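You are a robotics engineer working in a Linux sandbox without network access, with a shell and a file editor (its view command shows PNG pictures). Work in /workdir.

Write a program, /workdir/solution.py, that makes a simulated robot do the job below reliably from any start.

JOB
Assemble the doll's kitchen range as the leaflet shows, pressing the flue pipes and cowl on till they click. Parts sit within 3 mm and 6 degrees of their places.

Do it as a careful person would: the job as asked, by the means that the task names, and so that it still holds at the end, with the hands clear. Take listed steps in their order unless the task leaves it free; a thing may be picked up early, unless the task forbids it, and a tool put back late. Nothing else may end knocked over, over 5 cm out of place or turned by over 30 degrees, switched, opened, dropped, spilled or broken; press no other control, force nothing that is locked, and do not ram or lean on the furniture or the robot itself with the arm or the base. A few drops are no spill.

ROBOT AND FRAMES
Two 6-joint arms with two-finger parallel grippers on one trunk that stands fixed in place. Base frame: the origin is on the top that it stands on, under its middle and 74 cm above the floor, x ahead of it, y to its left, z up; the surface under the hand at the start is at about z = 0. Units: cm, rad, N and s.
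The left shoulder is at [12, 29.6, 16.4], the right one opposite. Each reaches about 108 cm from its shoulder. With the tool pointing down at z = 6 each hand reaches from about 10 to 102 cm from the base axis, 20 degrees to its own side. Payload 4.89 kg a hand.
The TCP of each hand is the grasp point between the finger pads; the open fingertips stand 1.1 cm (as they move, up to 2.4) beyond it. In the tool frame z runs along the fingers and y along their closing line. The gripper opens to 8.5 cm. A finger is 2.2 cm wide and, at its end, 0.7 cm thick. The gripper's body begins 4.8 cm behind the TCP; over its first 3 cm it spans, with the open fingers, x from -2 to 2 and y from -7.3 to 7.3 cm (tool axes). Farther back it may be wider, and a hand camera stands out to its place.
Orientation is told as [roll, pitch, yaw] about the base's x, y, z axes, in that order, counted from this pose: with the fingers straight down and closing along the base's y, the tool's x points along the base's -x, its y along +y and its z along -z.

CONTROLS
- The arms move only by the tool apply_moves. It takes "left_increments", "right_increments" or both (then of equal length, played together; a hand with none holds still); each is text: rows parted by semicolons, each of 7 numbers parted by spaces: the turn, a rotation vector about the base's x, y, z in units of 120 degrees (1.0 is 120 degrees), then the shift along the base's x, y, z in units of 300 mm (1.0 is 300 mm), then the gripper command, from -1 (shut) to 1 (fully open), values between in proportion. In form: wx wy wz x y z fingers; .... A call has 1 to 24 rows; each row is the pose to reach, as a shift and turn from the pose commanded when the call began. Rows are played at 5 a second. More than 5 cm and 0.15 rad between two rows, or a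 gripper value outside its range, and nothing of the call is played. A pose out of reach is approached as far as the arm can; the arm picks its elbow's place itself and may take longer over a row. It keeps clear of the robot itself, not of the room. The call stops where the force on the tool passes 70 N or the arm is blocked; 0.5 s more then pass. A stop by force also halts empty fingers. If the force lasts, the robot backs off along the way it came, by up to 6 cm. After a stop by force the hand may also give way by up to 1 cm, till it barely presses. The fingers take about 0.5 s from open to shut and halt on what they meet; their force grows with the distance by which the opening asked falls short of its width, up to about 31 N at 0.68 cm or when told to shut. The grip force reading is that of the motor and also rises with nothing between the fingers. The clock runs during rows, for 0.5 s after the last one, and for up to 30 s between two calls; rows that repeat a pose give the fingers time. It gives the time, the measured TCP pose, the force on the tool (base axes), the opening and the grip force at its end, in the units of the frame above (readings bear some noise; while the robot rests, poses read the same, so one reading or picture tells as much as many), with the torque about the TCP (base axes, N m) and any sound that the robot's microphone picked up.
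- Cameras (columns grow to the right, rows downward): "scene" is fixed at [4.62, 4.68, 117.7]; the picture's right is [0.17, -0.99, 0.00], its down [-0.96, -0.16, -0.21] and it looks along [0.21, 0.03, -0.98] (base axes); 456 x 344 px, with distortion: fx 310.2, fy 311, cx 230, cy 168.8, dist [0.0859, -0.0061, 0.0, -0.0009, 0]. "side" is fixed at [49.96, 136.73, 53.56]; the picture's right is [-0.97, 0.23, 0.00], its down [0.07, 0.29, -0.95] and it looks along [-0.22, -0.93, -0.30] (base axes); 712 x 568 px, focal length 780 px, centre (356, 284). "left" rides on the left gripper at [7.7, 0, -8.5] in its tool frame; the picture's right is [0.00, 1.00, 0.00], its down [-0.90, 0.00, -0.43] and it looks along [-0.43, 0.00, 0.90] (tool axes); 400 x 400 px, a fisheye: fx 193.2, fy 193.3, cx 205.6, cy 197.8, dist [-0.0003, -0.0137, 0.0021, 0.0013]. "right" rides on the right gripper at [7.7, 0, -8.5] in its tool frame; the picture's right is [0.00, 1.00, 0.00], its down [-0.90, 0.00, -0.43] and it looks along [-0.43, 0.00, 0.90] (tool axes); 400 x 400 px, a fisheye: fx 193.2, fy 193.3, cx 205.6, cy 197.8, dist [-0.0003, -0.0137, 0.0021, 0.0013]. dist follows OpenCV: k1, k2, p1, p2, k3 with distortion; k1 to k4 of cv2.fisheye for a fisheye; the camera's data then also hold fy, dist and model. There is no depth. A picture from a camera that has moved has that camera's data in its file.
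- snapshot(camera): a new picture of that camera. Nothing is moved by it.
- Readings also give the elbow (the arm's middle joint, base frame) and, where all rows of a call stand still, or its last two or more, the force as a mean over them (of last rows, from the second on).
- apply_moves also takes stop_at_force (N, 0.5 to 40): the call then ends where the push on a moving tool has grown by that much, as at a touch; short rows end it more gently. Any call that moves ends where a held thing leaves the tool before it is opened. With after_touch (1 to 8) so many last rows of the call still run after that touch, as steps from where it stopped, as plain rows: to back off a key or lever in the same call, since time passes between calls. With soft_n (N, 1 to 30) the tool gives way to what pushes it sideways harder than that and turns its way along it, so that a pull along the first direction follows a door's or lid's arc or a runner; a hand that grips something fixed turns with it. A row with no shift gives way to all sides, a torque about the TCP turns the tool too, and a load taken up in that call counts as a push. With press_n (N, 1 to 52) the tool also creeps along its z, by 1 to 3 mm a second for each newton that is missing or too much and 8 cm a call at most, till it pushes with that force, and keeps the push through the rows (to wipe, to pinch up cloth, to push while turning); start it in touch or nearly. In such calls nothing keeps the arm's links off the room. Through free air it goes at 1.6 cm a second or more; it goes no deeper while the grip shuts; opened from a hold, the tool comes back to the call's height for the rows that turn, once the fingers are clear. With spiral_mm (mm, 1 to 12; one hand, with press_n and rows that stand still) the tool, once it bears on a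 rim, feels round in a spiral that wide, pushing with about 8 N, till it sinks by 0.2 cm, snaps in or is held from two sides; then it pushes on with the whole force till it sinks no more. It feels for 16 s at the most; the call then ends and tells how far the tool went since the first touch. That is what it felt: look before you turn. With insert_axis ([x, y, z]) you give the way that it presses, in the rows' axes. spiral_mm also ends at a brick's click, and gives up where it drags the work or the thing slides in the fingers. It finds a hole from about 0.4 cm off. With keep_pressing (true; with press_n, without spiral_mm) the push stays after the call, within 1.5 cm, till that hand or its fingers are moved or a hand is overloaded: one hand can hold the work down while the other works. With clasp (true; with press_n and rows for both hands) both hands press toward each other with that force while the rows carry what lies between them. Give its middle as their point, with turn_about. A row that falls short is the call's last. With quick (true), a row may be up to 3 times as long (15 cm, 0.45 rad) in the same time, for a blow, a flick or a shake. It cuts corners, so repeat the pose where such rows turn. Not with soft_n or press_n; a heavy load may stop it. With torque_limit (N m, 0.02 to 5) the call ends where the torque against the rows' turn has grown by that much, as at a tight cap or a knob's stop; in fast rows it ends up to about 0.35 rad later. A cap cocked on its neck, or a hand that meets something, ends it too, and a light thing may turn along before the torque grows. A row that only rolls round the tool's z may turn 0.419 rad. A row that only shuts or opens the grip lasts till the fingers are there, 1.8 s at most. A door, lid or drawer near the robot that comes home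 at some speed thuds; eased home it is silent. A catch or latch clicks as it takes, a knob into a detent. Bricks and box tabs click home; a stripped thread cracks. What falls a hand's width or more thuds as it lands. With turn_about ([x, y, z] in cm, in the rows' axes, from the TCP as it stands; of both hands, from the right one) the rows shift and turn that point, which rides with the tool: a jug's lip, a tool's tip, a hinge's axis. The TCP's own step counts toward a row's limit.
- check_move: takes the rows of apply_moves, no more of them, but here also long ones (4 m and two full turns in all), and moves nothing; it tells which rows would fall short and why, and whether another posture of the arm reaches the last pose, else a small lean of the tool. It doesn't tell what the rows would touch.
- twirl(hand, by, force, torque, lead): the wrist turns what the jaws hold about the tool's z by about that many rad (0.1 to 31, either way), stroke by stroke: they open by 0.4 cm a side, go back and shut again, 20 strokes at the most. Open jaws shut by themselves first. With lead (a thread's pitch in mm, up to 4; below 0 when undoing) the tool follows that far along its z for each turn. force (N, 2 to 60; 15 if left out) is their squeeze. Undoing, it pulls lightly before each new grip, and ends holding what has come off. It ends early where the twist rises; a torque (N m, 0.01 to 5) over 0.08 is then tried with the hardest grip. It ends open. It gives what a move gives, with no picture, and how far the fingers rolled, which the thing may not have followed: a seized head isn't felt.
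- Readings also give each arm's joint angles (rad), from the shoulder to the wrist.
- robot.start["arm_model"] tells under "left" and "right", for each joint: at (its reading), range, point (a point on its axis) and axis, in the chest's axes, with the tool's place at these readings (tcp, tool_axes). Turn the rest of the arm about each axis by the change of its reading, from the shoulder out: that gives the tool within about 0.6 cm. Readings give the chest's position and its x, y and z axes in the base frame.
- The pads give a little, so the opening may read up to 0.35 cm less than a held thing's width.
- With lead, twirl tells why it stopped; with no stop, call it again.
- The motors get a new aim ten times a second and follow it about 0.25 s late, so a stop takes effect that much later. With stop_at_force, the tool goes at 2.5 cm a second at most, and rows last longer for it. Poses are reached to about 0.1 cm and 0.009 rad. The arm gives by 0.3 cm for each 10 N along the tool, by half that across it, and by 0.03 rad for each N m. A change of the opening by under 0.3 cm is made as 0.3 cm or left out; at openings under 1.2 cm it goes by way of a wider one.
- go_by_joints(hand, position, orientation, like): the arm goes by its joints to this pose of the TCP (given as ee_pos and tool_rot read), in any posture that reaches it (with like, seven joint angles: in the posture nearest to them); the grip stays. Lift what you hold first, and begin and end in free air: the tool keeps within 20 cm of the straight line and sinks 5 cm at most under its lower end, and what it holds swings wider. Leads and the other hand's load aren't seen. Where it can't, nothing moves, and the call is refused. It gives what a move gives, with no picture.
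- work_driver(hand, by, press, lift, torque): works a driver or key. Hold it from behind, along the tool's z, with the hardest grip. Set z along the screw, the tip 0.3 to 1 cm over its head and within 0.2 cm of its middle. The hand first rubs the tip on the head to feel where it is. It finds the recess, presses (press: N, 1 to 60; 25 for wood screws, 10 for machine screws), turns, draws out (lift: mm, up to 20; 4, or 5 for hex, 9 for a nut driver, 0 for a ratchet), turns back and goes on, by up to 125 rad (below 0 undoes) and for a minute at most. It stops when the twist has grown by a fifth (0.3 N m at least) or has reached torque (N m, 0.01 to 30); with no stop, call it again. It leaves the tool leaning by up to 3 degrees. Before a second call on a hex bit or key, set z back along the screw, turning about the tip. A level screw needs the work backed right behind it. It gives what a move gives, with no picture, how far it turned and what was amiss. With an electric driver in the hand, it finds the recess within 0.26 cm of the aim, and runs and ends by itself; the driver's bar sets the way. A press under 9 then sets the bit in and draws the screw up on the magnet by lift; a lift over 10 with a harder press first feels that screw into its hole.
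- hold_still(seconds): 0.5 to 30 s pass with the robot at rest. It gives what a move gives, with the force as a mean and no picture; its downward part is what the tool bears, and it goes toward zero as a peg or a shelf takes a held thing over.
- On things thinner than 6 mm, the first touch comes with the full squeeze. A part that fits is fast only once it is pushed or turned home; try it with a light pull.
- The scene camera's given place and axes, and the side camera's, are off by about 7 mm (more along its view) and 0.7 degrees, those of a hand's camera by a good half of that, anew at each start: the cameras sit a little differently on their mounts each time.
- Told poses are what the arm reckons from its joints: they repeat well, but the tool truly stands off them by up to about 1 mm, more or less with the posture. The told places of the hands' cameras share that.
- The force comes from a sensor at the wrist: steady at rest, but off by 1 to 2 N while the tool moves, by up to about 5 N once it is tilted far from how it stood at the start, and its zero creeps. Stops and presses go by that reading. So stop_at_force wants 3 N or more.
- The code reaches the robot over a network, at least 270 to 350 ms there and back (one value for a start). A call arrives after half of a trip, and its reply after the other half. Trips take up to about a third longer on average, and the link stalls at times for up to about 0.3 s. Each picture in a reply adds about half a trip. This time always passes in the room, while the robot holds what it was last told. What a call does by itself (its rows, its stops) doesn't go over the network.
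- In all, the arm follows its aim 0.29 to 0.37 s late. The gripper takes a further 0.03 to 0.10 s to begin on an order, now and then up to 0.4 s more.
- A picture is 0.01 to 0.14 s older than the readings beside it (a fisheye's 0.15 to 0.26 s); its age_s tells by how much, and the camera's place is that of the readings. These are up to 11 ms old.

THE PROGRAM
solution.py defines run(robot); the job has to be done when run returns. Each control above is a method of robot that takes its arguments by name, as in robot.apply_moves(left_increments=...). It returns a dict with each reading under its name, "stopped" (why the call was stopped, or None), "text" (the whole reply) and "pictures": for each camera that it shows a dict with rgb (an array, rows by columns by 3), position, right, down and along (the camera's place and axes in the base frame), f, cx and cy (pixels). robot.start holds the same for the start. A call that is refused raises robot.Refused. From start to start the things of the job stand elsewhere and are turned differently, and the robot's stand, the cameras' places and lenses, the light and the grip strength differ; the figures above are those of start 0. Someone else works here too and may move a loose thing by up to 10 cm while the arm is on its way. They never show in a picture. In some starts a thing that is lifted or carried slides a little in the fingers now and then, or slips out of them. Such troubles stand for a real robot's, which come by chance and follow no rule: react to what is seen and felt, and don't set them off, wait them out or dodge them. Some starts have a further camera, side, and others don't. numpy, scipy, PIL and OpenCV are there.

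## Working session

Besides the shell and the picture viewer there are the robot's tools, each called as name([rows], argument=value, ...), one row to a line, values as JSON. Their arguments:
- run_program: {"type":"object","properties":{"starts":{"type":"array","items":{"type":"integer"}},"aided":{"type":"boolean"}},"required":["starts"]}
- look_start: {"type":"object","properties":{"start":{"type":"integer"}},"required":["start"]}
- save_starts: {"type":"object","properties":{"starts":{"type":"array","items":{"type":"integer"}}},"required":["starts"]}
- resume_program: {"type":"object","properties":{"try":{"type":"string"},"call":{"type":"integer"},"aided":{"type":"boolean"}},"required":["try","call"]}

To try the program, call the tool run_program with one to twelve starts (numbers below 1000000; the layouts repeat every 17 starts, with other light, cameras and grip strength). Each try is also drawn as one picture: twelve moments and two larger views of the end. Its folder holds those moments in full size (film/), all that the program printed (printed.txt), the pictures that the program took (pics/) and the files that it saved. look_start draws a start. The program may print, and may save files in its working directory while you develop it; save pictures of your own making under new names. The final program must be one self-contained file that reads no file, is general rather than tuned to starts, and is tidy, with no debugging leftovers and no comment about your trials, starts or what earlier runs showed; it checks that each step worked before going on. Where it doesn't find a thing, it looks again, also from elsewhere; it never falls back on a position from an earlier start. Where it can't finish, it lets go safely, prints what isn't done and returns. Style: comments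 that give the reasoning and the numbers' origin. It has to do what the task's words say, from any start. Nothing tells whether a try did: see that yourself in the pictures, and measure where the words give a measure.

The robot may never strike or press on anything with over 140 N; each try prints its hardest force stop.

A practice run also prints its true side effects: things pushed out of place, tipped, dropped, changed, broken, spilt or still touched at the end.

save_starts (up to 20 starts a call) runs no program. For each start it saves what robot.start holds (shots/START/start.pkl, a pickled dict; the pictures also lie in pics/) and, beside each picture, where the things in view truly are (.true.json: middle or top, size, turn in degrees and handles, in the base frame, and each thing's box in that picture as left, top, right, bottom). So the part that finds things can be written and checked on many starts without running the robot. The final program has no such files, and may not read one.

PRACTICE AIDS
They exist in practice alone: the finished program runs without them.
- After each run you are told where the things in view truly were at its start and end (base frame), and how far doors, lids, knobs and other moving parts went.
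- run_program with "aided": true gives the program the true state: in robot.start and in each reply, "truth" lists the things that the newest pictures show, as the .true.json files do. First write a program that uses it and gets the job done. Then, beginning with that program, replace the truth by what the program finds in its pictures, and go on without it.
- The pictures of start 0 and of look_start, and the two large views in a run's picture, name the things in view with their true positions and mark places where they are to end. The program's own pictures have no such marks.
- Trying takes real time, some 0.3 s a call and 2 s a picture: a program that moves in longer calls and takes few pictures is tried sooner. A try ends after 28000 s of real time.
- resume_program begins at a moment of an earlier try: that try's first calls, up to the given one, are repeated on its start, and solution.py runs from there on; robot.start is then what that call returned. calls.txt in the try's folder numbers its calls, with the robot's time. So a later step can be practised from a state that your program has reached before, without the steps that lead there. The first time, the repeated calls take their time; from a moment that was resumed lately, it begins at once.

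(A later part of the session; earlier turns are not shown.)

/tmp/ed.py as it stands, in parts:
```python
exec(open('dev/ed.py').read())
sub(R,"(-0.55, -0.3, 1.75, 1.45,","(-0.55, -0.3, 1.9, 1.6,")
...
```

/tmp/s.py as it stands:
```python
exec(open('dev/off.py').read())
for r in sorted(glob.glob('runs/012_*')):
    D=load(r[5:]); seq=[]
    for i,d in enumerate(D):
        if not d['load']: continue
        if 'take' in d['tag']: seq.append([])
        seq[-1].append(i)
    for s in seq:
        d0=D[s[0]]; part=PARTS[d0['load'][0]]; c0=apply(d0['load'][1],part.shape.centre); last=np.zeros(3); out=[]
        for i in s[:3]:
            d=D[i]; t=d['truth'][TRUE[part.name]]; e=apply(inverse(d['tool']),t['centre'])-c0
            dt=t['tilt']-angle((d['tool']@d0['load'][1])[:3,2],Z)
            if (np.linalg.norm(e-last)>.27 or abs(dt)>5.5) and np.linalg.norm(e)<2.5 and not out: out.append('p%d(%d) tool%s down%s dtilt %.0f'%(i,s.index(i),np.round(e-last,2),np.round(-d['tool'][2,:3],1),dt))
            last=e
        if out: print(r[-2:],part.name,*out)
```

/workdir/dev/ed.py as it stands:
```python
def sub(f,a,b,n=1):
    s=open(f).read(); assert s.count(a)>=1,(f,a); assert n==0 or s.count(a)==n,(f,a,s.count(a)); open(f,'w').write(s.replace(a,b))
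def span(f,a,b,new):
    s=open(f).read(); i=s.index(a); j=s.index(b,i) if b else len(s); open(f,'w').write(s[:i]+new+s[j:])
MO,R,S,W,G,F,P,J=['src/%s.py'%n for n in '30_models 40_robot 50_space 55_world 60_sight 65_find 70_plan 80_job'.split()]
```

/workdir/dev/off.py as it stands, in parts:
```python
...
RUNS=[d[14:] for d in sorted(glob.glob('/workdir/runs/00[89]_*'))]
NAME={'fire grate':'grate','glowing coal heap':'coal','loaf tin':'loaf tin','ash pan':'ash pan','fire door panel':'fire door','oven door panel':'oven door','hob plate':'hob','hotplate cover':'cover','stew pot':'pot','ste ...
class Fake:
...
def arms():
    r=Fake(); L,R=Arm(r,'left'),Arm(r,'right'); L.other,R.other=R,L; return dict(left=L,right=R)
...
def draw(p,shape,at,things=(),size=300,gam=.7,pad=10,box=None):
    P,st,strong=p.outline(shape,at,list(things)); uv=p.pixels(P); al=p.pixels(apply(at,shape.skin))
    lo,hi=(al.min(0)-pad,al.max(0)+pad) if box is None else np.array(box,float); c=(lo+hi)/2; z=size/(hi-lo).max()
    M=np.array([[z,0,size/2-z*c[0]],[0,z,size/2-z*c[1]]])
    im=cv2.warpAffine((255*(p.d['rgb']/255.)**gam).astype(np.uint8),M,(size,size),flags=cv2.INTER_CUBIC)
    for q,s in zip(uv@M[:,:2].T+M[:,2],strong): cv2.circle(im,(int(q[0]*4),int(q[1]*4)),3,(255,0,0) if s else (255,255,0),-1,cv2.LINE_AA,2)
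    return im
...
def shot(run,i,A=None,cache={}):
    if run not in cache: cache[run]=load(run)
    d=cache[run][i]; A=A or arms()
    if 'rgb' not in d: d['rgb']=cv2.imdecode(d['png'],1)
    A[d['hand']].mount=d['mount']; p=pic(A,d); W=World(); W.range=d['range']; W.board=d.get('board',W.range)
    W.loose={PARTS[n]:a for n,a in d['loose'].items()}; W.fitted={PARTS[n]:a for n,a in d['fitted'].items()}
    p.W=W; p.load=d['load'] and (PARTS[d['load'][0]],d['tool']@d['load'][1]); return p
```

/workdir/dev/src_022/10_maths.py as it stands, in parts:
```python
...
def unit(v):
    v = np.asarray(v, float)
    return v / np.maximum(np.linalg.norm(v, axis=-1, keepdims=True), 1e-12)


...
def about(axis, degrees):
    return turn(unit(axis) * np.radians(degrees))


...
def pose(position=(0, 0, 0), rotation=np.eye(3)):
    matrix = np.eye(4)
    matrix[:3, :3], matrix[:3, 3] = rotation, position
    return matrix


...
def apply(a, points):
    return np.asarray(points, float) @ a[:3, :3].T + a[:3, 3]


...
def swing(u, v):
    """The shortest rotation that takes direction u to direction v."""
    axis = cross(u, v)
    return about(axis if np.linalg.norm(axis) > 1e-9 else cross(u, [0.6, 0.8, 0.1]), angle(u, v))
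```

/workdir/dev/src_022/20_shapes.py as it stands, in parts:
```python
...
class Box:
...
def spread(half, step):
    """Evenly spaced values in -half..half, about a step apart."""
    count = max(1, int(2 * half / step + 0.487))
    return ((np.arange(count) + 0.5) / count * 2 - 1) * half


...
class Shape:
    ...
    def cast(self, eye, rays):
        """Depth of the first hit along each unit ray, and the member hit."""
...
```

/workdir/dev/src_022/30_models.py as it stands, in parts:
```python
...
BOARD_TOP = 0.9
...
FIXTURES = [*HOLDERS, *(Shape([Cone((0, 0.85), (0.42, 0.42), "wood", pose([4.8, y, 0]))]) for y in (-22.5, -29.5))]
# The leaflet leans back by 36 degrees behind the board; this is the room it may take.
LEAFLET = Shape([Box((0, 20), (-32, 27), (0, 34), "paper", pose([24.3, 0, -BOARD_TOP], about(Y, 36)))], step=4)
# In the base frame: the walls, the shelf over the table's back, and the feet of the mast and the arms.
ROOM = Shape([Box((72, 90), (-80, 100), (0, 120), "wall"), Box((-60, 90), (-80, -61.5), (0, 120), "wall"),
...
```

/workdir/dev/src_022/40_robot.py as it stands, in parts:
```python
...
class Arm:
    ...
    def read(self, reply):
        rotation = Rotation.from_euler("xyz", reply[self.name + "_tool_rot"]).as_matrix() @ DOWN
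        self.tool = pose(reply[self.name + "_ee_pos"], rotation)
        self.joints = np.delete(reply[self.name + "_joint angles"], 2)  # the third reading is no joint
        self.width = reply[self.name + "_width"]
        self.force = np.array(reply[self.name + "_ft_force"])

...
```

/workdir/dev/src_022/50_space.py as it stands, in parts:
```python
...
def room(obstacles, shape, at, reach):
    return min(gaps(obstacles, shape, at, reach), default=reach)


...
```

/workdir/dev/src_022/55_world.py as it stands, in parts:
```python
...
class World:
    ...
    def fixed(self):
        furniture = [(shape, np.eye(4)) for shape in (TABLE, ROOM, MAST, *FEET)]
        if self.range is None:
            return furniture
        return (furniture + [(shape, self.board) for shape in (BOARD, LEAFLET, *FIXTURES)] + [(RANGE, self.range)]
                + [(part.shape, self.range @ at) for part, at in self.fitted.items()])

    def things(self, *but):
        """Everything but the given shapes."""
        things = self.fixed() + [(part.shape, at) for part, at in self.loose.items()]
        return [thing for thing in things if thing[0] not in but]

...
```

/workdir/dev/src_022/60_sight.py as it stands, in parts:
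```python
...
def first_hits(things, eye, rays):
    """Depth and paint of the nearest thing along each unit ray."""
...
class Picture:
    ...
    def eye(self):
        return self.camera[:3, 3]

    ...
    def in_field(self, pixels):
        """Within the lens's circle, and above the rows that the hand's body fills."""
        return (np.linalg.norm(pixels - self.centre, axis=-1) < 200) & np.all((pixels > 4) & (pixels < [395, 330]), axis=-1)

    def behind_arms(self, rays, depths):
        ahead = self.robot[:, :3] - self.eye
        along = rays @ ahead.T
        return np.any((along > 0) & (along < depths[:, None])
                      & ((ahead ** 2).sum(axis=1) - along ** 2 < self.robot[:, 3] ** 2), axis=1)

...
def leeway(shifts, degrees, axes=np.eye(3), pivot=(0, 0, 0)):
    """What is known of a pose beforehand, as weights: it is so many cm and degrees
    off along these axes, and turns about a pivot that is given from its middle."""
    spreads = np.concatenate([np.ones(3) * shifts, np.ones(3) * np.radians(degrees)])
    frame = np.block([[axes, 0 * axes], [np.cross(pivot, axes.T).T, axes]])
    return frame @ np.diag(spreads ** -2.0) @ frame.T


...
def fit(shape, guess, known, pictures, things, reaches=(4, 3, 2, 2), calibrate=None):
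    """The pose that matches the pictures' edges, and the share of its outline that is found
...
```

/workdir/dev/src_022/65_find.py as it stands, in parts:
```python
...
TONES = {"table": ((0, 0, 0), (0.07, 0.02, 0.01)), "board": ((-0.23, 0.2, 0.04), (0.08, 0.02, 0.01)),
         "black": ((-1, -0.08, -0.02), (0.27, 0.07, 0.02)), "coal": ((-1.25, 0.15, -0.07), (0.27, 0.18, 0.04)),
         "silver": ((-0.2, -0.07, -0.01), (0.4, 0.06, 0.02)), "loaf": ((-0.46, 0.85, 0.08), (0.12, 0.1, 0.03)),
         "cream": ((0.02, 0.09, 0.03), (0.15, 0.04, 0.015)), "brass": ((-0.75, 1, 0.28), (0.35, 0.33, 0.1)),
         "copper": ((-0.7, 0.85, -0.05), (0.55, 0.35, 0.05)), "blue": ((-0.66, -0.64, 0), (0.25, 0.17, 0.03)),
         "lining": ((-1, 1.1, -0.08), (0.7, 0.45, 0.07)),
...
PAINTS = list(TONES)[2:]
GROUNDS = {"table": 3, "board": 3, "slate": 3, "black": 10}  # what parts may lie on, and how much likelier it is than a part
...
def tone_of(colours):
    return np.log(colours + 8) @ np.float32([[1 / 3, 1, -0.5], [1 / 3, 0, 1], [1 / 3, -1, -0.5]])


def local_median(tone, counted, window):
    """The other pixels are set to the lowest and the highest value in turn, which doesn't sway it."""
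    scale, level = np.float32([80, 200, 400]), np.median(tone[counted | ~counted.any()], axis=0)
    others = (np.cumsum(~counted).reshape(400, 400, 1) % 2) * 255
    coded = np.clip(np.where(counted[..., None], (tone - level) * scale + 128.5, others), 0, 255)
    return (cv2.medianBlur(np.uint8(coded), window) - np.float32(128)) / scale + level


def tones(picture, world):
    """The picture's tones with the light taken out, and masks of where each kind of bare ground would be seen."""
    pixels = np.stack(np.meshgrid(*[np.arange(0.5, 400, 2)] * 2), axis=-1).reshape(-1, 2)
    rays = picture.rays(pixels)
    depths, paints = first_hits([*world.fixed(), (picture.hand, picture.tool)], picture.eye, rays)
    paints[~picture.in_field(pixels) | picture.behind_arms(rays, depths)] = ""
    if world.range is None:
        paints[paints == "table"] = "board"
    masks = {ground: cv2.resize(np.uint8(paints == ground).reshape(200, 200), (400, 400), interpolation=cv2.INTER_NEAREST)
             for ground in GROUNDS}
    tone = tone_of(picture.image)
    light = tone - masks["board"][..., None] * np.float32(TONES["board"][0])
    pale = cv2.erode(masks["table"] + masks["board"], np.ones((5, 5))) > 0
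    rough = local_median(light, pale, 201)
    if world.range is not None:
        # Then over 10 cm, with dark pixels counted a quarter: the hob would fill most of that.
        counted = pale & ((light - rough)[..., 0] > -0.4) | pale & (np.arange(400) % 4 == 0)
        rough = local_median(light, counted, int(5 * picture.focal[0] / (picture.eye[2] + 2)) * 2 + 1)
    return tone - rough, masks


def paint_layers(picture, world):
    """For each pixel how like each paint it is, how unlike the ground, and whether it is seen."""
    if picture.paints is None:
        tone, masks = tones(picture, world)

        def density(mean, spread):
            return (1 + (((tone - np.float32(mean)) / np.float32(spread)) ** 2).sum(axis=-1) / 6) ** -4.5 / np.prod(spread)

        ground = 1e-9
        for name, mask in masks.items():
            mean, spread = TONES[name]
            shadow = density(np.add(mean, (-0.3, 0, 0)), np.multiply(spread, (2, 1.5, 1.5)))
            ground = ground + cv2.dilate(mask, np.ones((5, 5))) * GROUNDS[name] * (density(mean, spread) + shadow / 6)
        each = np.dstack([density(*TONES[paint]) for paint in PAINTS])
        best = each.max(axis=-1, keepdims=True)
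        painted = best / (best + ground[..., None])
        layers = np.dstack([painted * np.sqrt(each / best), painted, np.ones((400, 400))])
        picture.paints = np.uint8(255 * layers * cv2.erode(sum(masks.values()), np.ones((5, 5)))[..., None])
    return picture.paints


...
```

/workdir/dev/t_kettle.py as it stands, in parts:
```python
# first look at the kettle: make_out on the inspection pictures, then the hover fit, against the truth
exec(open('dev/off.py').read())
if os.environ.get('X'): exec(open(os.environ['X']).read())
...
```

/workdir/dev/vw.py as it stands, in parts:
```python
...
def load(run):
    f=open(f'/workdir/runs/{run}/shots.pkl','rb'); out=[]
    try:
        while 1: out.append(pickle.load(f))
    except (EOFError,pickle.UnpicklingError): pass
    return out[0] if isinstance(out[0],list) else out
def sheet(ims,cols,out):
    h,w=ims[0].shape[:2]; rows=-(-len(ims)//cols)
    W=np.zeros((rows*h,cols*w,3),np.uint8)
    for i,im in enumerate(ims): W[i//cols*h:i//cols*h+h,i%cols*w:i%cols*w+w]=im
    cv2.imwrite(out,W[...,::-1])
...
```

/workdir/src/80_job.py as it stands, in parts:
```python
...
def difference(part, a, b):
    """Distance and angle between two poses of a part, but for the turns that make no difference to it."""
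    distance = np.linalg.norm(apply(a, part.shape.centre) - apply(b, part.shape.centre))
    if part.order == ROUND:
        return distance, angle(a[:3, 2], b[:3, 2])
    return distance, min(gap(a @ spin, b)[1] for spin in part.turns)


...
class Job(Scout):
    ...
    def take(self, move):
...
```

View /tmp/a.png

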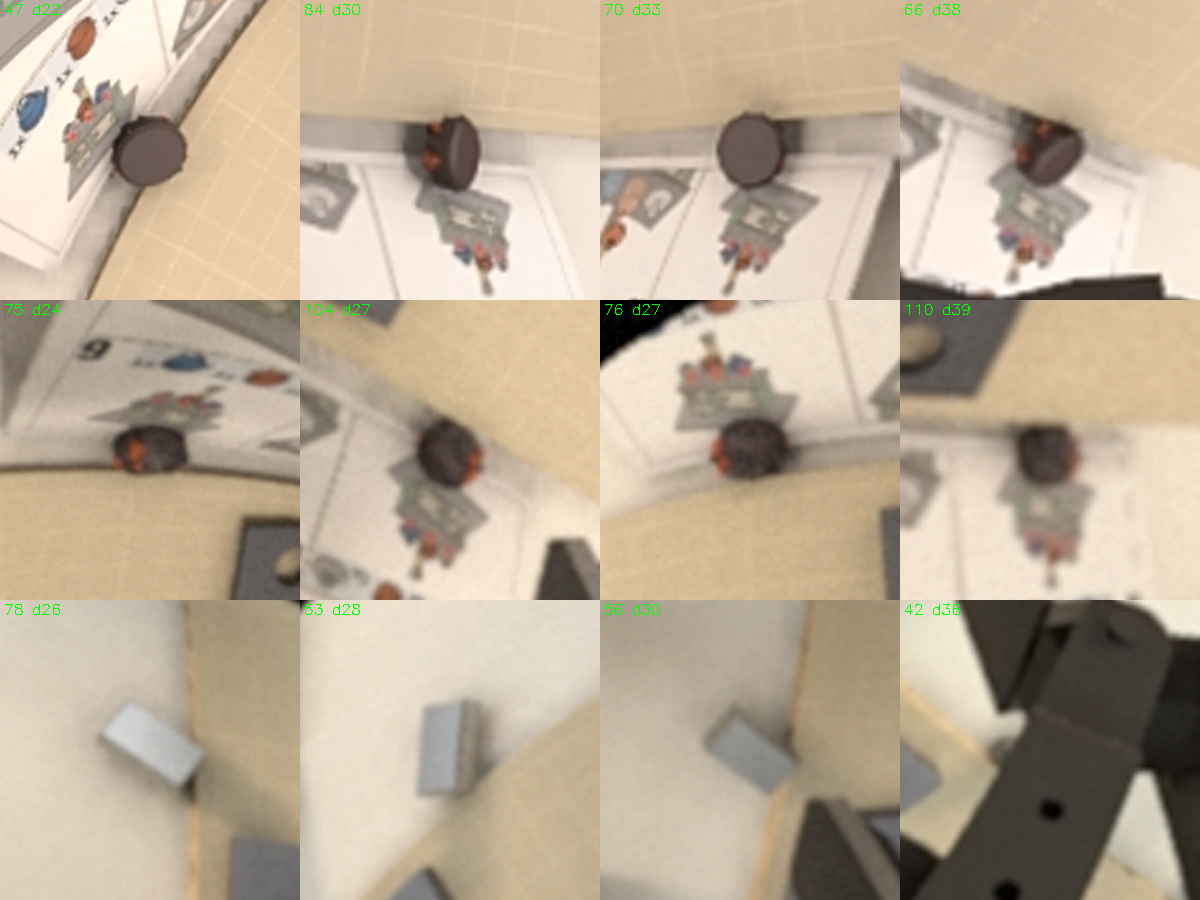

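```bash
cd /workdir; cp -r src dev/src_023pre; cat > /tmp/e1.py <<'E'
exec(open('dev/ed.py').read())
sub(MO,'''# The leaflet leans back by 36 degrees behind the board; this is the room it may take.
LEAFLET = Shape([Box((0, 20), (-32, 27), (0, 34), "paper", pose([24.3, 0, -BOARD_TOP], about(Y, 36)))], step=4)
''','''# The leaflet leans back by 36 degrees, with its foot up to 2.5 cm behind the board. This
# is the room that it may take, but for the gap at its foot, which a part can roll into.
LEAFLET = Shape([Box((behind, 20), (-32, 27), (up, 34), "paper", pose([24.3, 0, -BOARD_TOP], about(Y, 36)))
                 for behind, up in ((0, 5.5), (1.6, 0))], step=4)
''')
span(F,'def tones(picture, world):','    tone = tone_of(picture.image)\n    light','''def backdrop(picture, things):
    """The depth and paint that each pixel would have if there were only these things."""
    pixels = np.stack(np.meshgrid(*[np.arange(0.5, 400, 2)] * 2), axis=-1).reshape(-1, 2)
    rays = picture.rays(pixels)
    depths, paints = first_hits([*things, (picture.hand, picture.tool)], picture.eye, rays)
    unseen = ~picture.in_field(pixels) | picture.behind_arms(rays, depths)
    depths[unseen], paints[unseen] = 0, ""
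    return (each.reshape(200, 200).repeat(2, axis=0).repeat(2, axis=1) for each in (depths, paints))


def tones(picture, world):
    """The picture's tones with the light taken out, and masks of where each kind of bare ground would be seen."""
    _, paints = backdrop(picture, world.fixed())
    if world.range is None:
        paints[paints == "table"] = "board"
    masks = {ground: np.uint8(paints == ground) for ground in GROUNDS}
''')
span(F,'def paint_layers(picture, world):','        best = each.max','''def density(tone, mean, spread):
    return (1 + (((tone - np.float32(mean)) / np.float32(spread)) ** 2).sum(axis=-1) / 6) ** -4.5 / np.prod(spread)


def density_with_shade(tone, mean, spread):
    return density(tone, mean, spread) + density(tone, np.add(mean, (-0.3, 0, 0)), np.multiply(spread, (2, 1.5, 1.5))) / 6


def paint_layers(picture, world):
    """For each pixel how like each paint it is, how unlike the ground, and whether it is seen."""
    if picture.paints is None:
        tone, masks = tones(picture, world)
        ground = 1e-9 + sum(cv2.dilate(mask, np.ones((5, 5))) * GROUNDS[name] * density_with_shade(tone, *TONES[name])
                            for name, mask in masks.items())
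        each = np.dstack([density(tone, *TONES[paint]) for paint in PAINTS])
''')
E
./py /tmp/e1.py
cat > src/67_fallen.py <<'E'
# --------------------------------------------------------------------------
# A part that has fallen may lean on anything, or stick in the range. Its pose
# is sought among all, as the one that explains what the known things don't.
# --------------------------------------------------------------------------

# What else a part may be seen against. The leaflet's drawings have any tone.
BACKDROPS = {**TONES, "wood": ((-0.4, 0.45, 0.05), (0.25, 0.15, 0.03)), "paper": ((0, 0, 0), (0.35, 0.08, 0.03))}


@lru_cache(maxsize=None)
def aspects(shape):
    """A shape as it is seen from 300 directions: these, and for each one
    100 points that are spread evenly over its picture, their paints and its area."""
    heights, bearings = spread(1, 2 / 300), 2.4 * np.arange(300)
    directions = np.column_stack([np.sqrt(1 - heights ** 2) * f(bearings) for f in (np.cos, np.sin)] + [heights])
    cell = shape.radius / 20
    cells = cell * np.array(list(itertools.product(range(-21, 22), repeat=2)))
    points, paints, areas = [], [], []
    for direction in directions:
        rays = unit(cells @ swing(Z, direction)[:, :2].T - 20 * direction)
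        depths, members = shape.cast(shape.centre + 20 * direction, rays)
        hits = np.flatnonzero(np.isfinite(depths))
        chosen = hits[np.linspace(0, len(hits) - 1, 100).astype(int)]
        points.append(20 * direction + depths[chosen, None] * rays[chosen])
        paints.append([PAINTS.index(paint) for paint in shape.paints[members[chosen]]])
        areas.append(len(hits) * cell ** 2)
    return directions, np.array(points), np.array(paints), np.array(areas)


class Evidence:
    """What some pictures say of a part: for each pixel and paint, from -1 where
    the pixel is like what is known to be there to 1 where it is like the paint."""

    def __init__(self, part, pictures, world):
        self.shape, self.pictures, self.things, self.layers = part.plain.shape, pictures, world.things(part.shape), []
        for picture in pictures:
            tone, (depths, paints) = tones(picture, world)[0], backdrop(picture, self.things)
            known = 0.01 + sum(cv2.dilate(np.uint8(paints == name), np.ones((3, 3))) * density_with_shade(tone, *BACKDROPS[name])
                               for name in BACKDROPS if np.any(paints == name))
            votes = np.zeros((400, 400, len(PAINTS)), np.float32)
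            for paint in set(self.shape.paints):
                own = density(tone, *TONES[paint])
                votes[..., PAINTS.index(paint)] = np.isin(paints, list(BACKDROPS)) * (own - known) / (own + known)
            self.layers.append((depths, votes))

    def weigh(self, middles, rotations):
        """For many poses, the votes of the pixels that the part would be seen in, and their number."""
        directions, points, paints, areas = aspects(self.shape)
        total, count = 0, 0
        for picture, (depths, votes) in zip(self.pictures, self.layers):
            toward = picture.eye - middles
            aspect = (np.einsum("nji,nj->ni", rotations, toward) @ directions.T).argmax(axis=1)
            placed = points[aspect] @ rotations.transpose(0, 2, 1) + middles[:, None]
            column, row = np.moveaxis(np.clip(picture.pixels(placed).round().astype(int), 0, 399), -1, 0)
            seen = np.linalg.norm(placed - picture.eye, axis=-1) < depths[row, column] + 0.2
            pixels = areas[aspect] * picture.focal[0] ** 2 / (toward ** 2).sum(axis=1)
            total = total + pixels * (seen * votes[row, column, paints[aspect]]).mean(axis=1)
            count = count + pixels * seen.mean(axis=1)
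        return total, count

    def support(self, at):
        """From 0 where the part's paints aren't seen at a pose to 1; a half where it would look like its backdrop."""
        total, count = self.weigh(apply(at, self.shape.centre)[None], at[None, :3, :3])
        return float(total[0] + count[0]) / (2 * count[0] + 20)

    def hunt(self, point, reach):
        """The likeliest poses within a reach of a point. Of many random ones the better
        are kept, and each is moved by ever smaller random steps where that helps it."""
        random = np.random.default_rng(0)

        def jumped(middles, rotations, shift, degrees):
            spins = Rotation.from_rotvec(random.normal(0, np.radians(degrees), middles.shape)).as_matrix()
            return middles + random.normal(0, shift, middles.shape), spins @ rotations

        middles, rotations = jumped(np.tile(point, (4000, 1)), np.eye(3), reach / 2, 120)
        scores = self.weigh(middles, rotations)[0]
        for size, kept in zip(np.geomspace(1, 0.08, 12), np.geomspace(250, 25, 12).astype(int)):
            best = np.argsort(-scores)[:kept]
            steps = np.tile([0] + [size] * 5 + [size / 2] * 4, kept)[:, None]
            middles, rotations = jumped(middles[best].repeat(10, axis=0), rotations[best].repeat(10, axis=0), 0.6 * steps, 25 * steps)
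            scores = self.weigh(middles, rotations)[0]
            best = 10 * np.arange(kept) + scores.reshape(kept, 10).argmax(axis=1)
            middles, rotations, scores = middles[best], rotations[best], scores[best]
        return [pose(middles[i] - rotations[i] @ self.shape.centre, rotations[i]) for i in np.argsort(-scores)]
E
cat > /tmp/h1.py <<'E'
exec(open('dev/off.py').read())
CASES=[('022_start110','coal',(50.4,-2.3,2.0),(46,47,83)),('022_start111','coal',(50.7,10.6,1.7),(74,75,112)),('022_start114','loaf tin',(15.4,9.7,1.2),(78,50,35)),('022_start108','oven door',None,(69,70))]
ims=[]
for run,name,pt,idx in CASES:
    D=load(run); A=arms(); ps=[shot(run,i,A,{run:D}) for i in idx]; W=ps[0].W; part=PARTS[name]; W.loose.pop(part,None); W.fitted.pop(part,None)
    print([p.d['tag'] for p in ps])
    pt=np.array(pt)+(1,-1,.5) if pt else apply(W.range,np.add(part.seat,part.shape.centre))
    t=time.time(); E=Evidence(part,ps,W); t1=time.time(); aspects(part.plain.shape); t2=time.time(); H=E.hunt(pt,4); print('time',t1-t,t2-t1,time.time()-t2)
    modes=[]
    for h in H:
        if all(np.any(np.greater(difference(part,h,m),(.6,20))) for m in modes): modes.append(h)
    R=[]
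    for h in modes[:8]:
        at,f=fit(E.shape,h,leeway(.3,8),ps,E.things,(5,4,3,2,2)); s=E.support(at); tot=E.weigh(apply(at,E.shape.centre)[None],at[None,:3,:3])[0][0]
        print(run,apply(at,E.shape.centre),at[:3,2],'found %.2f sup %.2f tot %.0f room %.2f'%(f,s,tot,room(E.things,E.shape,at,1)),np.array(difference(part,h,at))); R.append((f*tot,at))
    at=max(R,key=lambda r:r[0])[1]
    for p,(dp,v) in list(zip(ps,E.layers))[:2]:
        ims.append(draw(p,E.shape,at,E.things,size=280,pad=14))
        q=p.d['rgb']; p.d['rgb']=np.uint8(127*(1+v[...,PAINTS.index(E.shape.paints[-1 if 'tin' in name else 0])]))[...,None].repeat(3,2); ims.append(draw(p,E.shape,at,E.things,size=280,pad=14)); p.d['rgb']=q
sheet(ims,4,'/tmp/a.png')
E
./py /tmp/h1.py
```

```text
['look<find<fit_part<assemble', 'look<find<fit_part<assemble', 'look<scan<find<fit_part']
time 0.8402609825134277 0.09706830978393555 0.40059375762939453
022_start110 [50.479 -2.389  1.793] [ 0.095 -0.459 -0.883] found 0.93 sup 0.95 tot 1472 room 0.04 [0.255 5.767]
022_start110 [50.505 -2.191  1.85 ] [ 0.256 -0.016 -0.967] found 0.92 sup 0.97 tot 1538 room 0.09 [0.326 9.094]
022_start110 [50.535 -2.229  1.871] [ 0.298 -0.073 -0.952] found 0.92 sup 0.95 tot 1488 room 0.12 [ 0.159 17.478]
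022_start110 [50.268 -2.18   2.721] [-0.301 -0.013  0.953] found 0.92 sup 0.95 tot 1450 room 0.54 [ 0.461 25.544]
022_start110 [50.251 -2.175  2.742] [-0.342  0.003  0.94 ] found 0.92 sup 0.95 tot 1453 room 0.51 [0.32  7.469]
022_start110 [50.269 -2.165  2.694] [-0.317  0.108  0.942] found 0.92 sup 0.96 tot 1512 room 0.47 [ 0.141 20.237]
['look<find<fit_part<assemble', 'look<find<fit_part<assemble', 'look<scan<find<fit_part']
time 0.8300211429595947 8.344650268554688e-06 0.38762760162353516
022_start111 [50.955 10.593  1.41 ] [ 0.731 -0.084 -0.678] found 0.85 sup 0.93 tot 1123 room -0.15 [0.448 8.625]
022_start111 [50.44  10.631  1.815] [-0.81   0.087  0.58 ] found 0.84 sup 0.95 tot 1173 room -0.14 [0.093 3.994]
022_start111 [50.983 10.424  1.086] [ 0.427 -0.298 -0.854] found 0.74 sup 0.89 tot 1098 room -0.22 [ 0.585 23.677]
['look<scan<find<fit_part', 'look<scan<find<fit_part', 'look<find<fit_part<assemble']
time 0.8403992652893066 0.08597469329833984 0.4098372459411621
022_start114 [15.346 10.025  0.435] [-0.232 -0.041 -0.972] found 0.58 sup 0.85 tot 1187 room -0.90 [ 1.017 29.336]
022_start114 [15.385  9.808  0.754] [-0.024 -0.21  -0.977] found 0.70 sup 0.84 tot 1172 room -0.49 [ 0.459 21.732]
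022_start114 [15.476  9.743  0.845] [-0.127 -0.119 -0.985] found 0.59 sup 0.85 tot 1230 room -0.31 [ 0.653 33.873]
022_start114 [15.469 10.239  0.594] [-0.02   0.464 -0.885] found 0.53 sup 0.88 tot 1220 room -0.98 [ 0.505 12.049]
022_start114 [15.433  9.521  1.241] [-0.175 -0.149 -0.973] found 0.61 sup 0.83 tot 1190 room -0.22 [ 0.212 33.391]
022_start114 [15.395  9.805  0.772] [-0.008 -0.211 -0.977] found 0.69 sup 0.85 tot 1190 room -0.48 [ 0.827 49.609]
022_start114 [15.393  9.805  0.759] [-0.018 -0.211 -0.977] found 0.70 sup 0.84 tot 1186 room -0.49 [ 0.511 13.266]
022_start114 [15.303 10.076  0.375] [-0.286 -0.01  -0.958] found 0.56 sup 0.85 tot 1167 room -1.07 [ 0.415 24.467]
['look<check<settle_in<fit_part', 'look<check<settle_in<fit_part']
time 0.6721091270446777 0.1126863956451416 0.2808690071105957
022_start108 [24.323  4.6    8.373] [-0.153  0.086  0.985] found 0.37 sup 0.76 tot 2877 room -0.13 [0.378 4.247]
022_start108 [23.687  3.927  8.443] [0.116 0.246 0.962] found 0.43 sup 0.73 tot 3017 room -0.27 [0.388 4.163]
022_start108 [23.98   4.147  8.335] [-0.141 -0.235  0.962] found 0.40 sup 0.78 tot 3421 room -0.23 [0.208 6.741]
022_start108 [23.433  4.552  9.661] [-0.129 -0.449  0.884] found 0.45 sup 0.68 tot 3360 room -0.17 [ 0.503 14.2  ]
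022_start108 [24.513  5.12   7.93 ] [ 0.111  0.103 -0.988] found 0.36 sup 0.72 tot 2929 room -0.23 [0.7   3.765]
022_start108 [23.181  4.732  9.652] [ 0.047 -0.527  0.848] found 0.53 sup 0.60 tot 2199 room -0.18 [0.641 5.815]
022_start108 [23.633  5.085  9.261] [ 0.012 -0.121  0.993] found 0.41 sup 0.67 tot 3068 room -0.19 [0.473 3.566]
022_start108 [24.305  4.007  8.651] [-0.465 -0.71   0.529] found 0.39 sup 0.78 tot 2452 room -0.38 [0.406 3.219]
```

View /tmp/a.png

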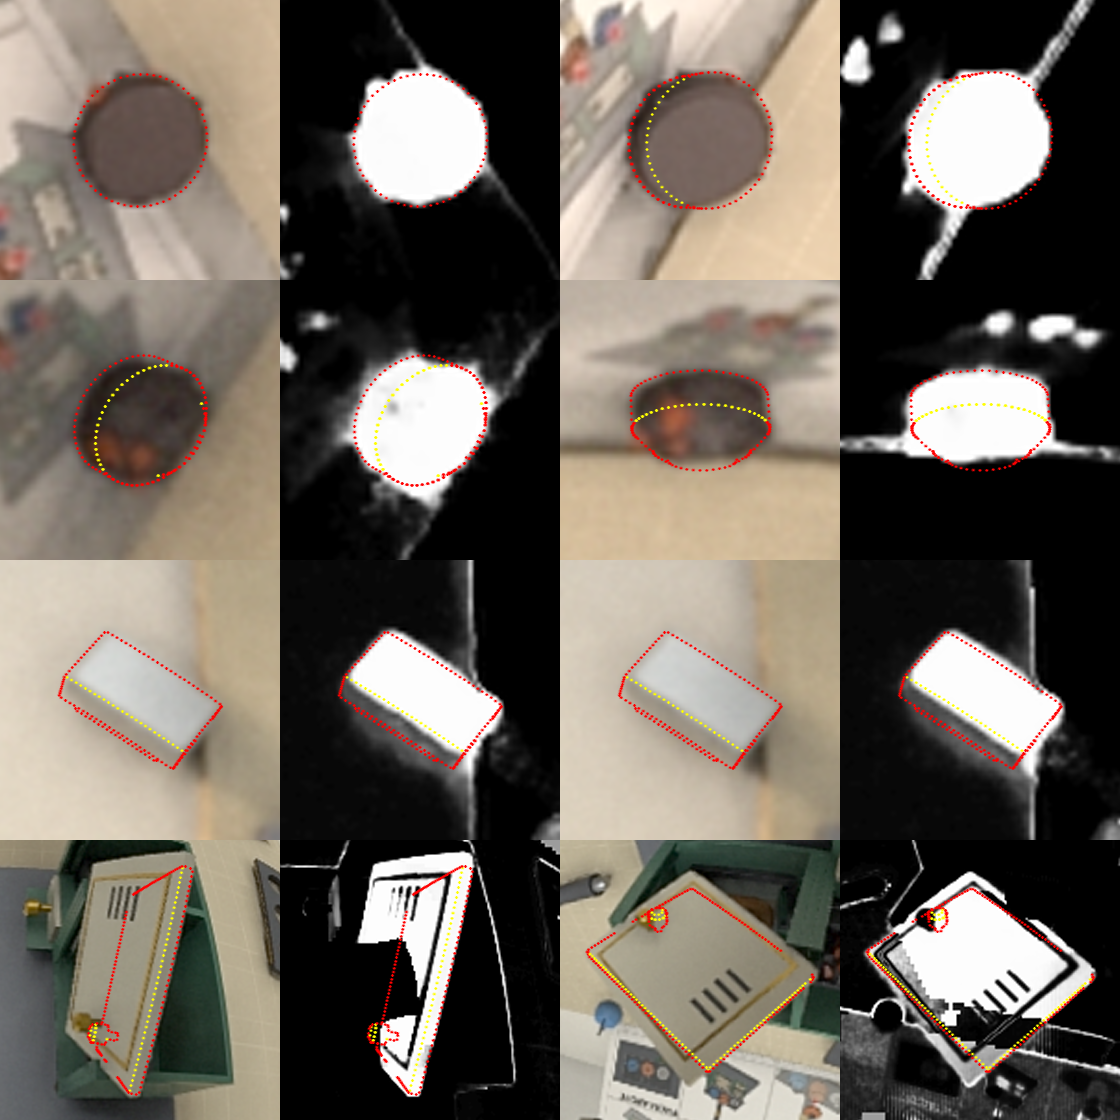

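```bash
cd /workdir; cat > /tmp/e1.py <<'E'
exec(open('dev/ed.py').read())
L='src/67_fallen.py'
sub(L,'''                own = density(tone, *TONES[paint])
''','''                own = density_with_shade(tone, *TONES[paint]) + 0.6 * known * (paint in PALE) * np.isin(paints, PALE)
''')
sub(L,'''

@lru_cache(maxsize=None)
def aspects''','''PALE = ("table", "board", "paper", "cream", "silver")  # any of these can look like any other


@lru_cache(maxsize=None)
def aspects''')
E
./py /tmp/e1.py; sed -i 's/(5,4,3,2,2))/(8,6,4,3,2,2))/' /tmp/h1.py; ./py /tmp/h1.py | grep -E "114|108"; grep -n "grate" runs/020_start80/log.txt | head -40 | cut -c1-150
```

```text
022_start114 [15.485  9.968  0.886] [ 0.266  0.195 -0.944] found 0.58 sup 0.88 tot 1253 room -0.47 [1.167 9.152]
022_start114 [15.395  9.796  0.78 ] [-0.015 -0.215 -0.977] found 0.70 sup 0.89 tot 1338 room -0.47 [ 0.944 19.011]
022_start114 [15.454  9.895  0.44 ] [-0.151 -0.114 -0.982] found 0.55 sup 0.88 tot 1297 room -0.75 [ 1.046 43.823]
022_start114 [15.549 10.067  0.851] [ 0.297  0.281 -0.913] found 0.62 sup 0.91 tot 1366 room -0.54 [ 0.403 28.705]
022_start114 [15.388  9.812  0.754] [-0.025 -0.204 -0.979] found 0.70 sup 0.88 tot 1323 room -0.48 [ 0.712 35.856]
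022_start114 [15.389  9.795  0.785] [-0.019 -0.213 -0.977] found 0.69 sup 0.88 tot 1328 room -0.47 [0.969 7.651]
022_start108 [24.001  4.569  9.811] [-0.013 -0.592  0.806] found 0.58 sup 0.74 tot 5363 room -0.20 [0.582 4.235]
022_start108 [23.037  4.787 10.515] [-0.088 -0.649  0.755] found 0.46 sup 0.71 tot 4499 room 0.09 [0.505 6.44 ]
022_start108 [23.654  4.929  9.479] [ 0.11   0.398 -0.911] found 0.50 sup 0.76 tot 4712 room -0.18 [0.31  4.479]
022_start108 [22.919  4.916  9.787] [ 0.134 -0.377  0.917] found 0.49 sup 0.67 tot 4025 room -0.18 [0.164 8.946]
022_start108 [24.371  3.902  8.821] [-0.054 -0.481  0.875] found 0.48 sup 0.74 tot 4046 room -0.20 [0.592 6.044]
022_start108 [24.352  4.206  9.681] [-0.026 -0.056  0.998] found 0.40 sup 0.76 tot 3927 room -0.12 [0.135 6.666]
022_start108 [23.831  4.752  9.311] [-0.167 -0.325  0.931] found 0.44 sup 0.81 tot 4294 room -0.19 [ 0.52  11.292]
022_start108 [24.379  3.98   9.369] [0.294 0.95  0.106] found 0.44 sup 0.69 tot 3264 room -0.05 [0.298 4.615]
4: 150 p24 c83 inspect grate 0.64 (0.04 0.97)
5: 150 p24 c83 move grate right False (-1.95 0 1.00) 1.00 14.52 15.00
12: 208 p27 c114 inspect grate 0.72 (0.07 1.15)
13: 208 p27 c114 move grate right True (-1.95 0 1.00) 0.30 0.90 0.00
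22: 277 p30 c152 check grate 0.21 [-0.15 0.02 0.02|-0.0 -0.0 0.7] 0.22 [-0.65 0.07 1.48|0.2 -5.2 0.6]
45: 386 p32 c228 check grate 0.23 [-0.14 0.06 -0.04|-0.0 -0.0 0.4] 0.21 [-0.67 0.05 1.55|-2.6 -5.2 -1.1]
56: 427 p32 c257 FAILED grate Trouble('stopped in row 2 (right hand): the force on the tool passed its limit at 82 N (the readings are from after the 
```

View /tmp/a.png

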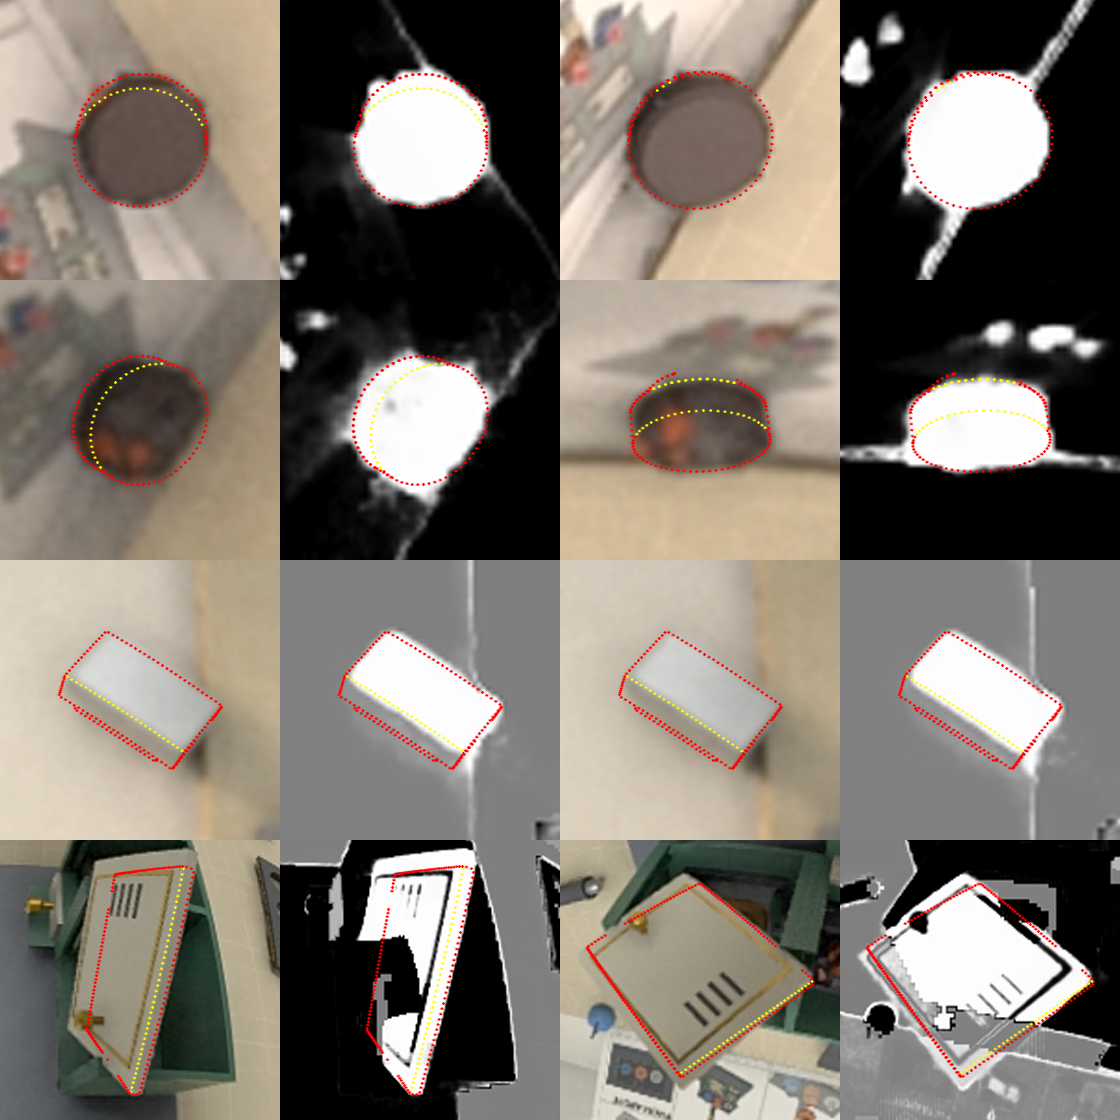

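```bash
cd /workdir; cat > /tmp/h2.py <<'E'
exec(open('dev/off.py').read())
S={}
for run in [d[14:] for d in sorted(glob.glob('/workdir/runs/02[12]_*'))][::2]:
    D=load(run); A=arms()
    idx=[i for i,d in enumerate(D) if 'check' in d['tag']]
    for i in idx[::3]:
        p=shot(run,i,A,{run:D}); W=p.W
        tone,_=tones(p,W); dep,pa=backdrop(p,W.fixed())
        for n in np.unique(pa):
            m=cv2.erode(np.uint8((pa==n)&(dep<22)),np.ones((5,5)))>0
            if n and m.sum()>20: t=tone[m]; S.setdefault(n,[]).append(t[np.random.permutation(len(t))[:150]])
for n,v in S.items():
    v=np.vstack(v); q=np.percentile(v,[5,16,50,84,95],axis=0).T
    print('%-7s'%n,len(v),*[np.round(r,2) for r in q],TONES.get(n))
E
./py /tmp/h2.py
```

```text
black   20670 [-3.03 -2.46 -1.37 -0.77  0.13] [-0.74 -0.15 -0.11 -0.    0.54] [-0.34 -0.05 -0.03  0.02  0.29] ((-1, -0.08, -0.02), (0.27, 0.07, 0.02))
board   11378 [-0.61 -0.43 -0.28 -0.21 -0.17] [0.17 0.19 0.2  0.21 0.22] [0.03 0.03 0.04 0.04 0.05] ((-0.23, 0.2, 0.04), (0.08, 0.02, 0.01))
green   16860 [-3.3  -2.7  -1.43 -0.73  0.26] [-0.83 -0.34 -0.2   0.01  0.48] [-0.09  0.07  0.26  0.36  0.56] ((-1.3, -0.12, 0.3), (0.5, 0.1, 0.1))
robot   21600 [-3.39 -2.96 -1.33  0.    0.98] [-0.66 -0.59  0.02  0.64  0.72] [-0.33 -0.31 -0.    0.31  0.33] None
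slate   12900 [-1.25 -0.94 -0.7  -0.56 -0.33] [-0.2  -0.18 -0.16 -0.14 -0.12] [-0.05 -0.04 -0.03 -0.02 -0.01] ((-0.7, -0.03, -0.02), (0.25, 0.1, 0.03))
table   10050 [-0.18 -0.06  0.01  0.06  0.1 ] [-0.02 -0.01  0.    0.01  0.02] [-0.01 -0.    0.    0.    0.01] ((0, 0, 0), (0.07, 0.02, 0.01))
loaf    8208 [-3.43 -2.56 -0.87  0.32  0.98] [0.06 0.13 0.77 1.38 1.44] [-0.3  -0.28  0.04  0.35  0.38] ((-0.46, 0.85, 0.08), (0.12, 0.1, 0.03))
silver  9790 [-1.87 -1.29 -0.71 -0.23  0.21] [-0.69 -0.12 -0.06 -0.01  0.53] [-0.3  -0.02 -0.01  0.02  0.3 ] ((-0.2, -0.07, -0.01), (0.4, 0.06, 0.02))
coal    7008 [-2.81 -2.35 -1.72 -1.26 -0.55] [-0.12 -0.05  0.01  0.12  0.59] [-0.19 -0.08 -0.05 -0.02  0.1 ] ((-1.25, 0.15, -0.07), (0.27, 0.18, 0.04))
brass   12362 [-1.55 -1.32 -1.12 -0.87 -0.34] [0.56 0.9  1.26 1.41 1.52] [0.1  0.23 0.37 0.43 0.49] ((-0.75, 1, 0.28), (0.35, 0.33, 0.1))
cream   9290 [-2.63 -2.13 -0.43  0.91  1.27] [-0.54 -0.47  0.13  0.75  0.82] [-0.29 -0.28  0.04  0.35  0.37] ((0.02, 0.09, 0.03), (0.15, 0.04, 0.015))
copper  8700 [-3.22 -2.02 -1.33 -0.46  0.25] [0.11 0.62 1.01 1.24 1.73] [-0.37 -0.08 -0.03  0.03  0.28] ((-0.7, 0.85, -0.05), (0.55, 0.35, 0.05))
lining  6750 [-2.58 -2.48 -2.29 -1.96 -1.48] [1.22 1.39 1.69 1.95 2.11] [-0.61 -0.49 -0.31 -0.09 -0.03] ((-1, 1.1, -0.08), (0.7, 0.45, 0.07))
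blue    3750 [-2.23 -1.39 -0.88 -0.42  1.08] [-1.35 -0.84 -0.74 -0.5  -0.02] [-0.32 -0.03  0.    0.03  0.33] ((-0.66, -0.64, 0), (0.25, 0.17, 0.03))
```

```bash
cd /workdir; cat > /tmp/e1.py <<'E'
exec(open('dev/ed.py').read())
sub(F,'''    """The other pixels are set to the lowest and the highest value in turn, which doesn't sway it."""''','''    """The other pixels are set to the lowest and the highest value in turn, which doesn't
    sway it, and a few of them to the whole picture's level, for where none is counted."""''')
sub(F,'''    others = (np.cumsum(~counted).reshape(400, 400, 1) % 2) * 255
''','''    others = np.array([0, 255] * 10 + [128])[np.cumsum(~counted).reshape(400, 400, 1) % 21]
''')
E
./py /tmp/e1.py; ./py /tmp/h2.py
```

```text
black   20670 [-2.61 -2.04 -1.42 -0.96 -0.74] [-0.16 -0.13 -0.11 -0.06  0.02] [-0.05 -0.04 -0.03 -0.    0.03] ((-1, -0.08, -0.02), (0.27, 0.07, 0.02))
board   11378 [-0.63 -0.45 -0.29 -0.21 -0.17] [0.17 0.19 0.2  0.21 0.22] [0.03 0.03 0.04 0.04 0.05] ((-0.23, 0.2, 0.04), (0.08, 0.02, 0.01))
green   16860 [-2.93 -2.27 -1.47 -1.03 -0.76] [-0.34 -0.28 -0.2  -0.07  0.06] [0.07 0.16 0.25 0.33 0.37] ((-1.3, -0.12, 0.3), (0.5, 0.1, 0.1))
robot   21600 [-2.19 -1.78 -1.43 -0.26 -0.02] [-0.07 -0.03  0.02  0.09  0.19] [-0.03 -0.02 -0.    0.02  0.04] None
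slate   12900 [-1.28 -1.02 -0.74 -0.59 -0.5 ] [-0.2  -0.18 -0.16 -0.14 -0.13] [-0.05 -0.04 -0.03 -0.03 -0.02] ((-0.7, -0.03, -0.02), (0.25, 0.1, 0.03))
table   10050 [-0.21 -0.06  0.01  0.05  0.09] [-0.02 -0.01  0.    0.01  0.02] [-0.01 -0.    0.    0.    0.01] ((0, 0, 0), (0.07, 0.02, 0.01))
loaf    8208 [-2.1  -1.74 -1.04 -0.62 -0.54] [0.58 0.68 0.76 0.82 0.86] [-0.    0.01  0.04  0.06  0.08] ((-0.46, 0.85, 0.08), (0.12, 0.1, 0.03))
silver  9790 [-1.54 -1.31 -0.72 -0.26  0.02] [-0.15 -0.11 -0.06 -0.02  0.03] [-0.03 -0.02 -0.01  0.01  0.05] ((-0.2, -0.07, -0.01), (0.4, 0.06, 0.02))
coal    7008 [-2.59 -2.25 -1.69 -1.28 -1.04] [-0.08 -0.05  0.01  0.09  0.31] [-0.13 -0.08 -0.05 -0.03  0.  ] ((-1.25, 0.15, -0.07), (0.27, 0.18, 0.04))
brass   12362 [-1.45 -1.31 -1.11 -0.91 -0.68] [0.58 0.93 1.26 1.4  1.48] [0.15 0.24 0.37 0.42 0.46] ((-0.75, 1, 0.28), (0.35, 0.33, 0.1))
cream   9290 [-2.38 -0.91 -0.55 -0.29 -0.15] [-0.13  0.08  0.13  0.2   0.28] [0.02 0.03 0.04 0.05 0.12] ((0.02, 0.09, 0.03), (0.15, 0.04, 0.015))
copper  8700 [-2.15 -1.82 -1.34 -0.99 -0.25] [0.32 0.73 1.01 1.16 1.52] [-0.1  -0.06 -0.03 -0.    0.03] ((-0.7, 0.85, -0.05), (0.55, 0.35, 0.05))
lining  6750 [-2.58 -2.48 -2.29 -1.99 -1.58] [1.22 1.4  1.7  1.96 2.11] [-0.61 -0.5  -0.31 -0.09 -0.03] ((-1, 1.1, -0.08), (0.7, 0.45, 0.07))
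blue    3750 [-1.37 -1.13 -0.83 -0.5  -0.31] [-0.84 -0.81 -0.73 -0.59 -0.45] [-0.03 -0.02  0.    0.02  0.03] ((-0.66, -0.64, 0), (0.25, 0.17, 0.03))
```

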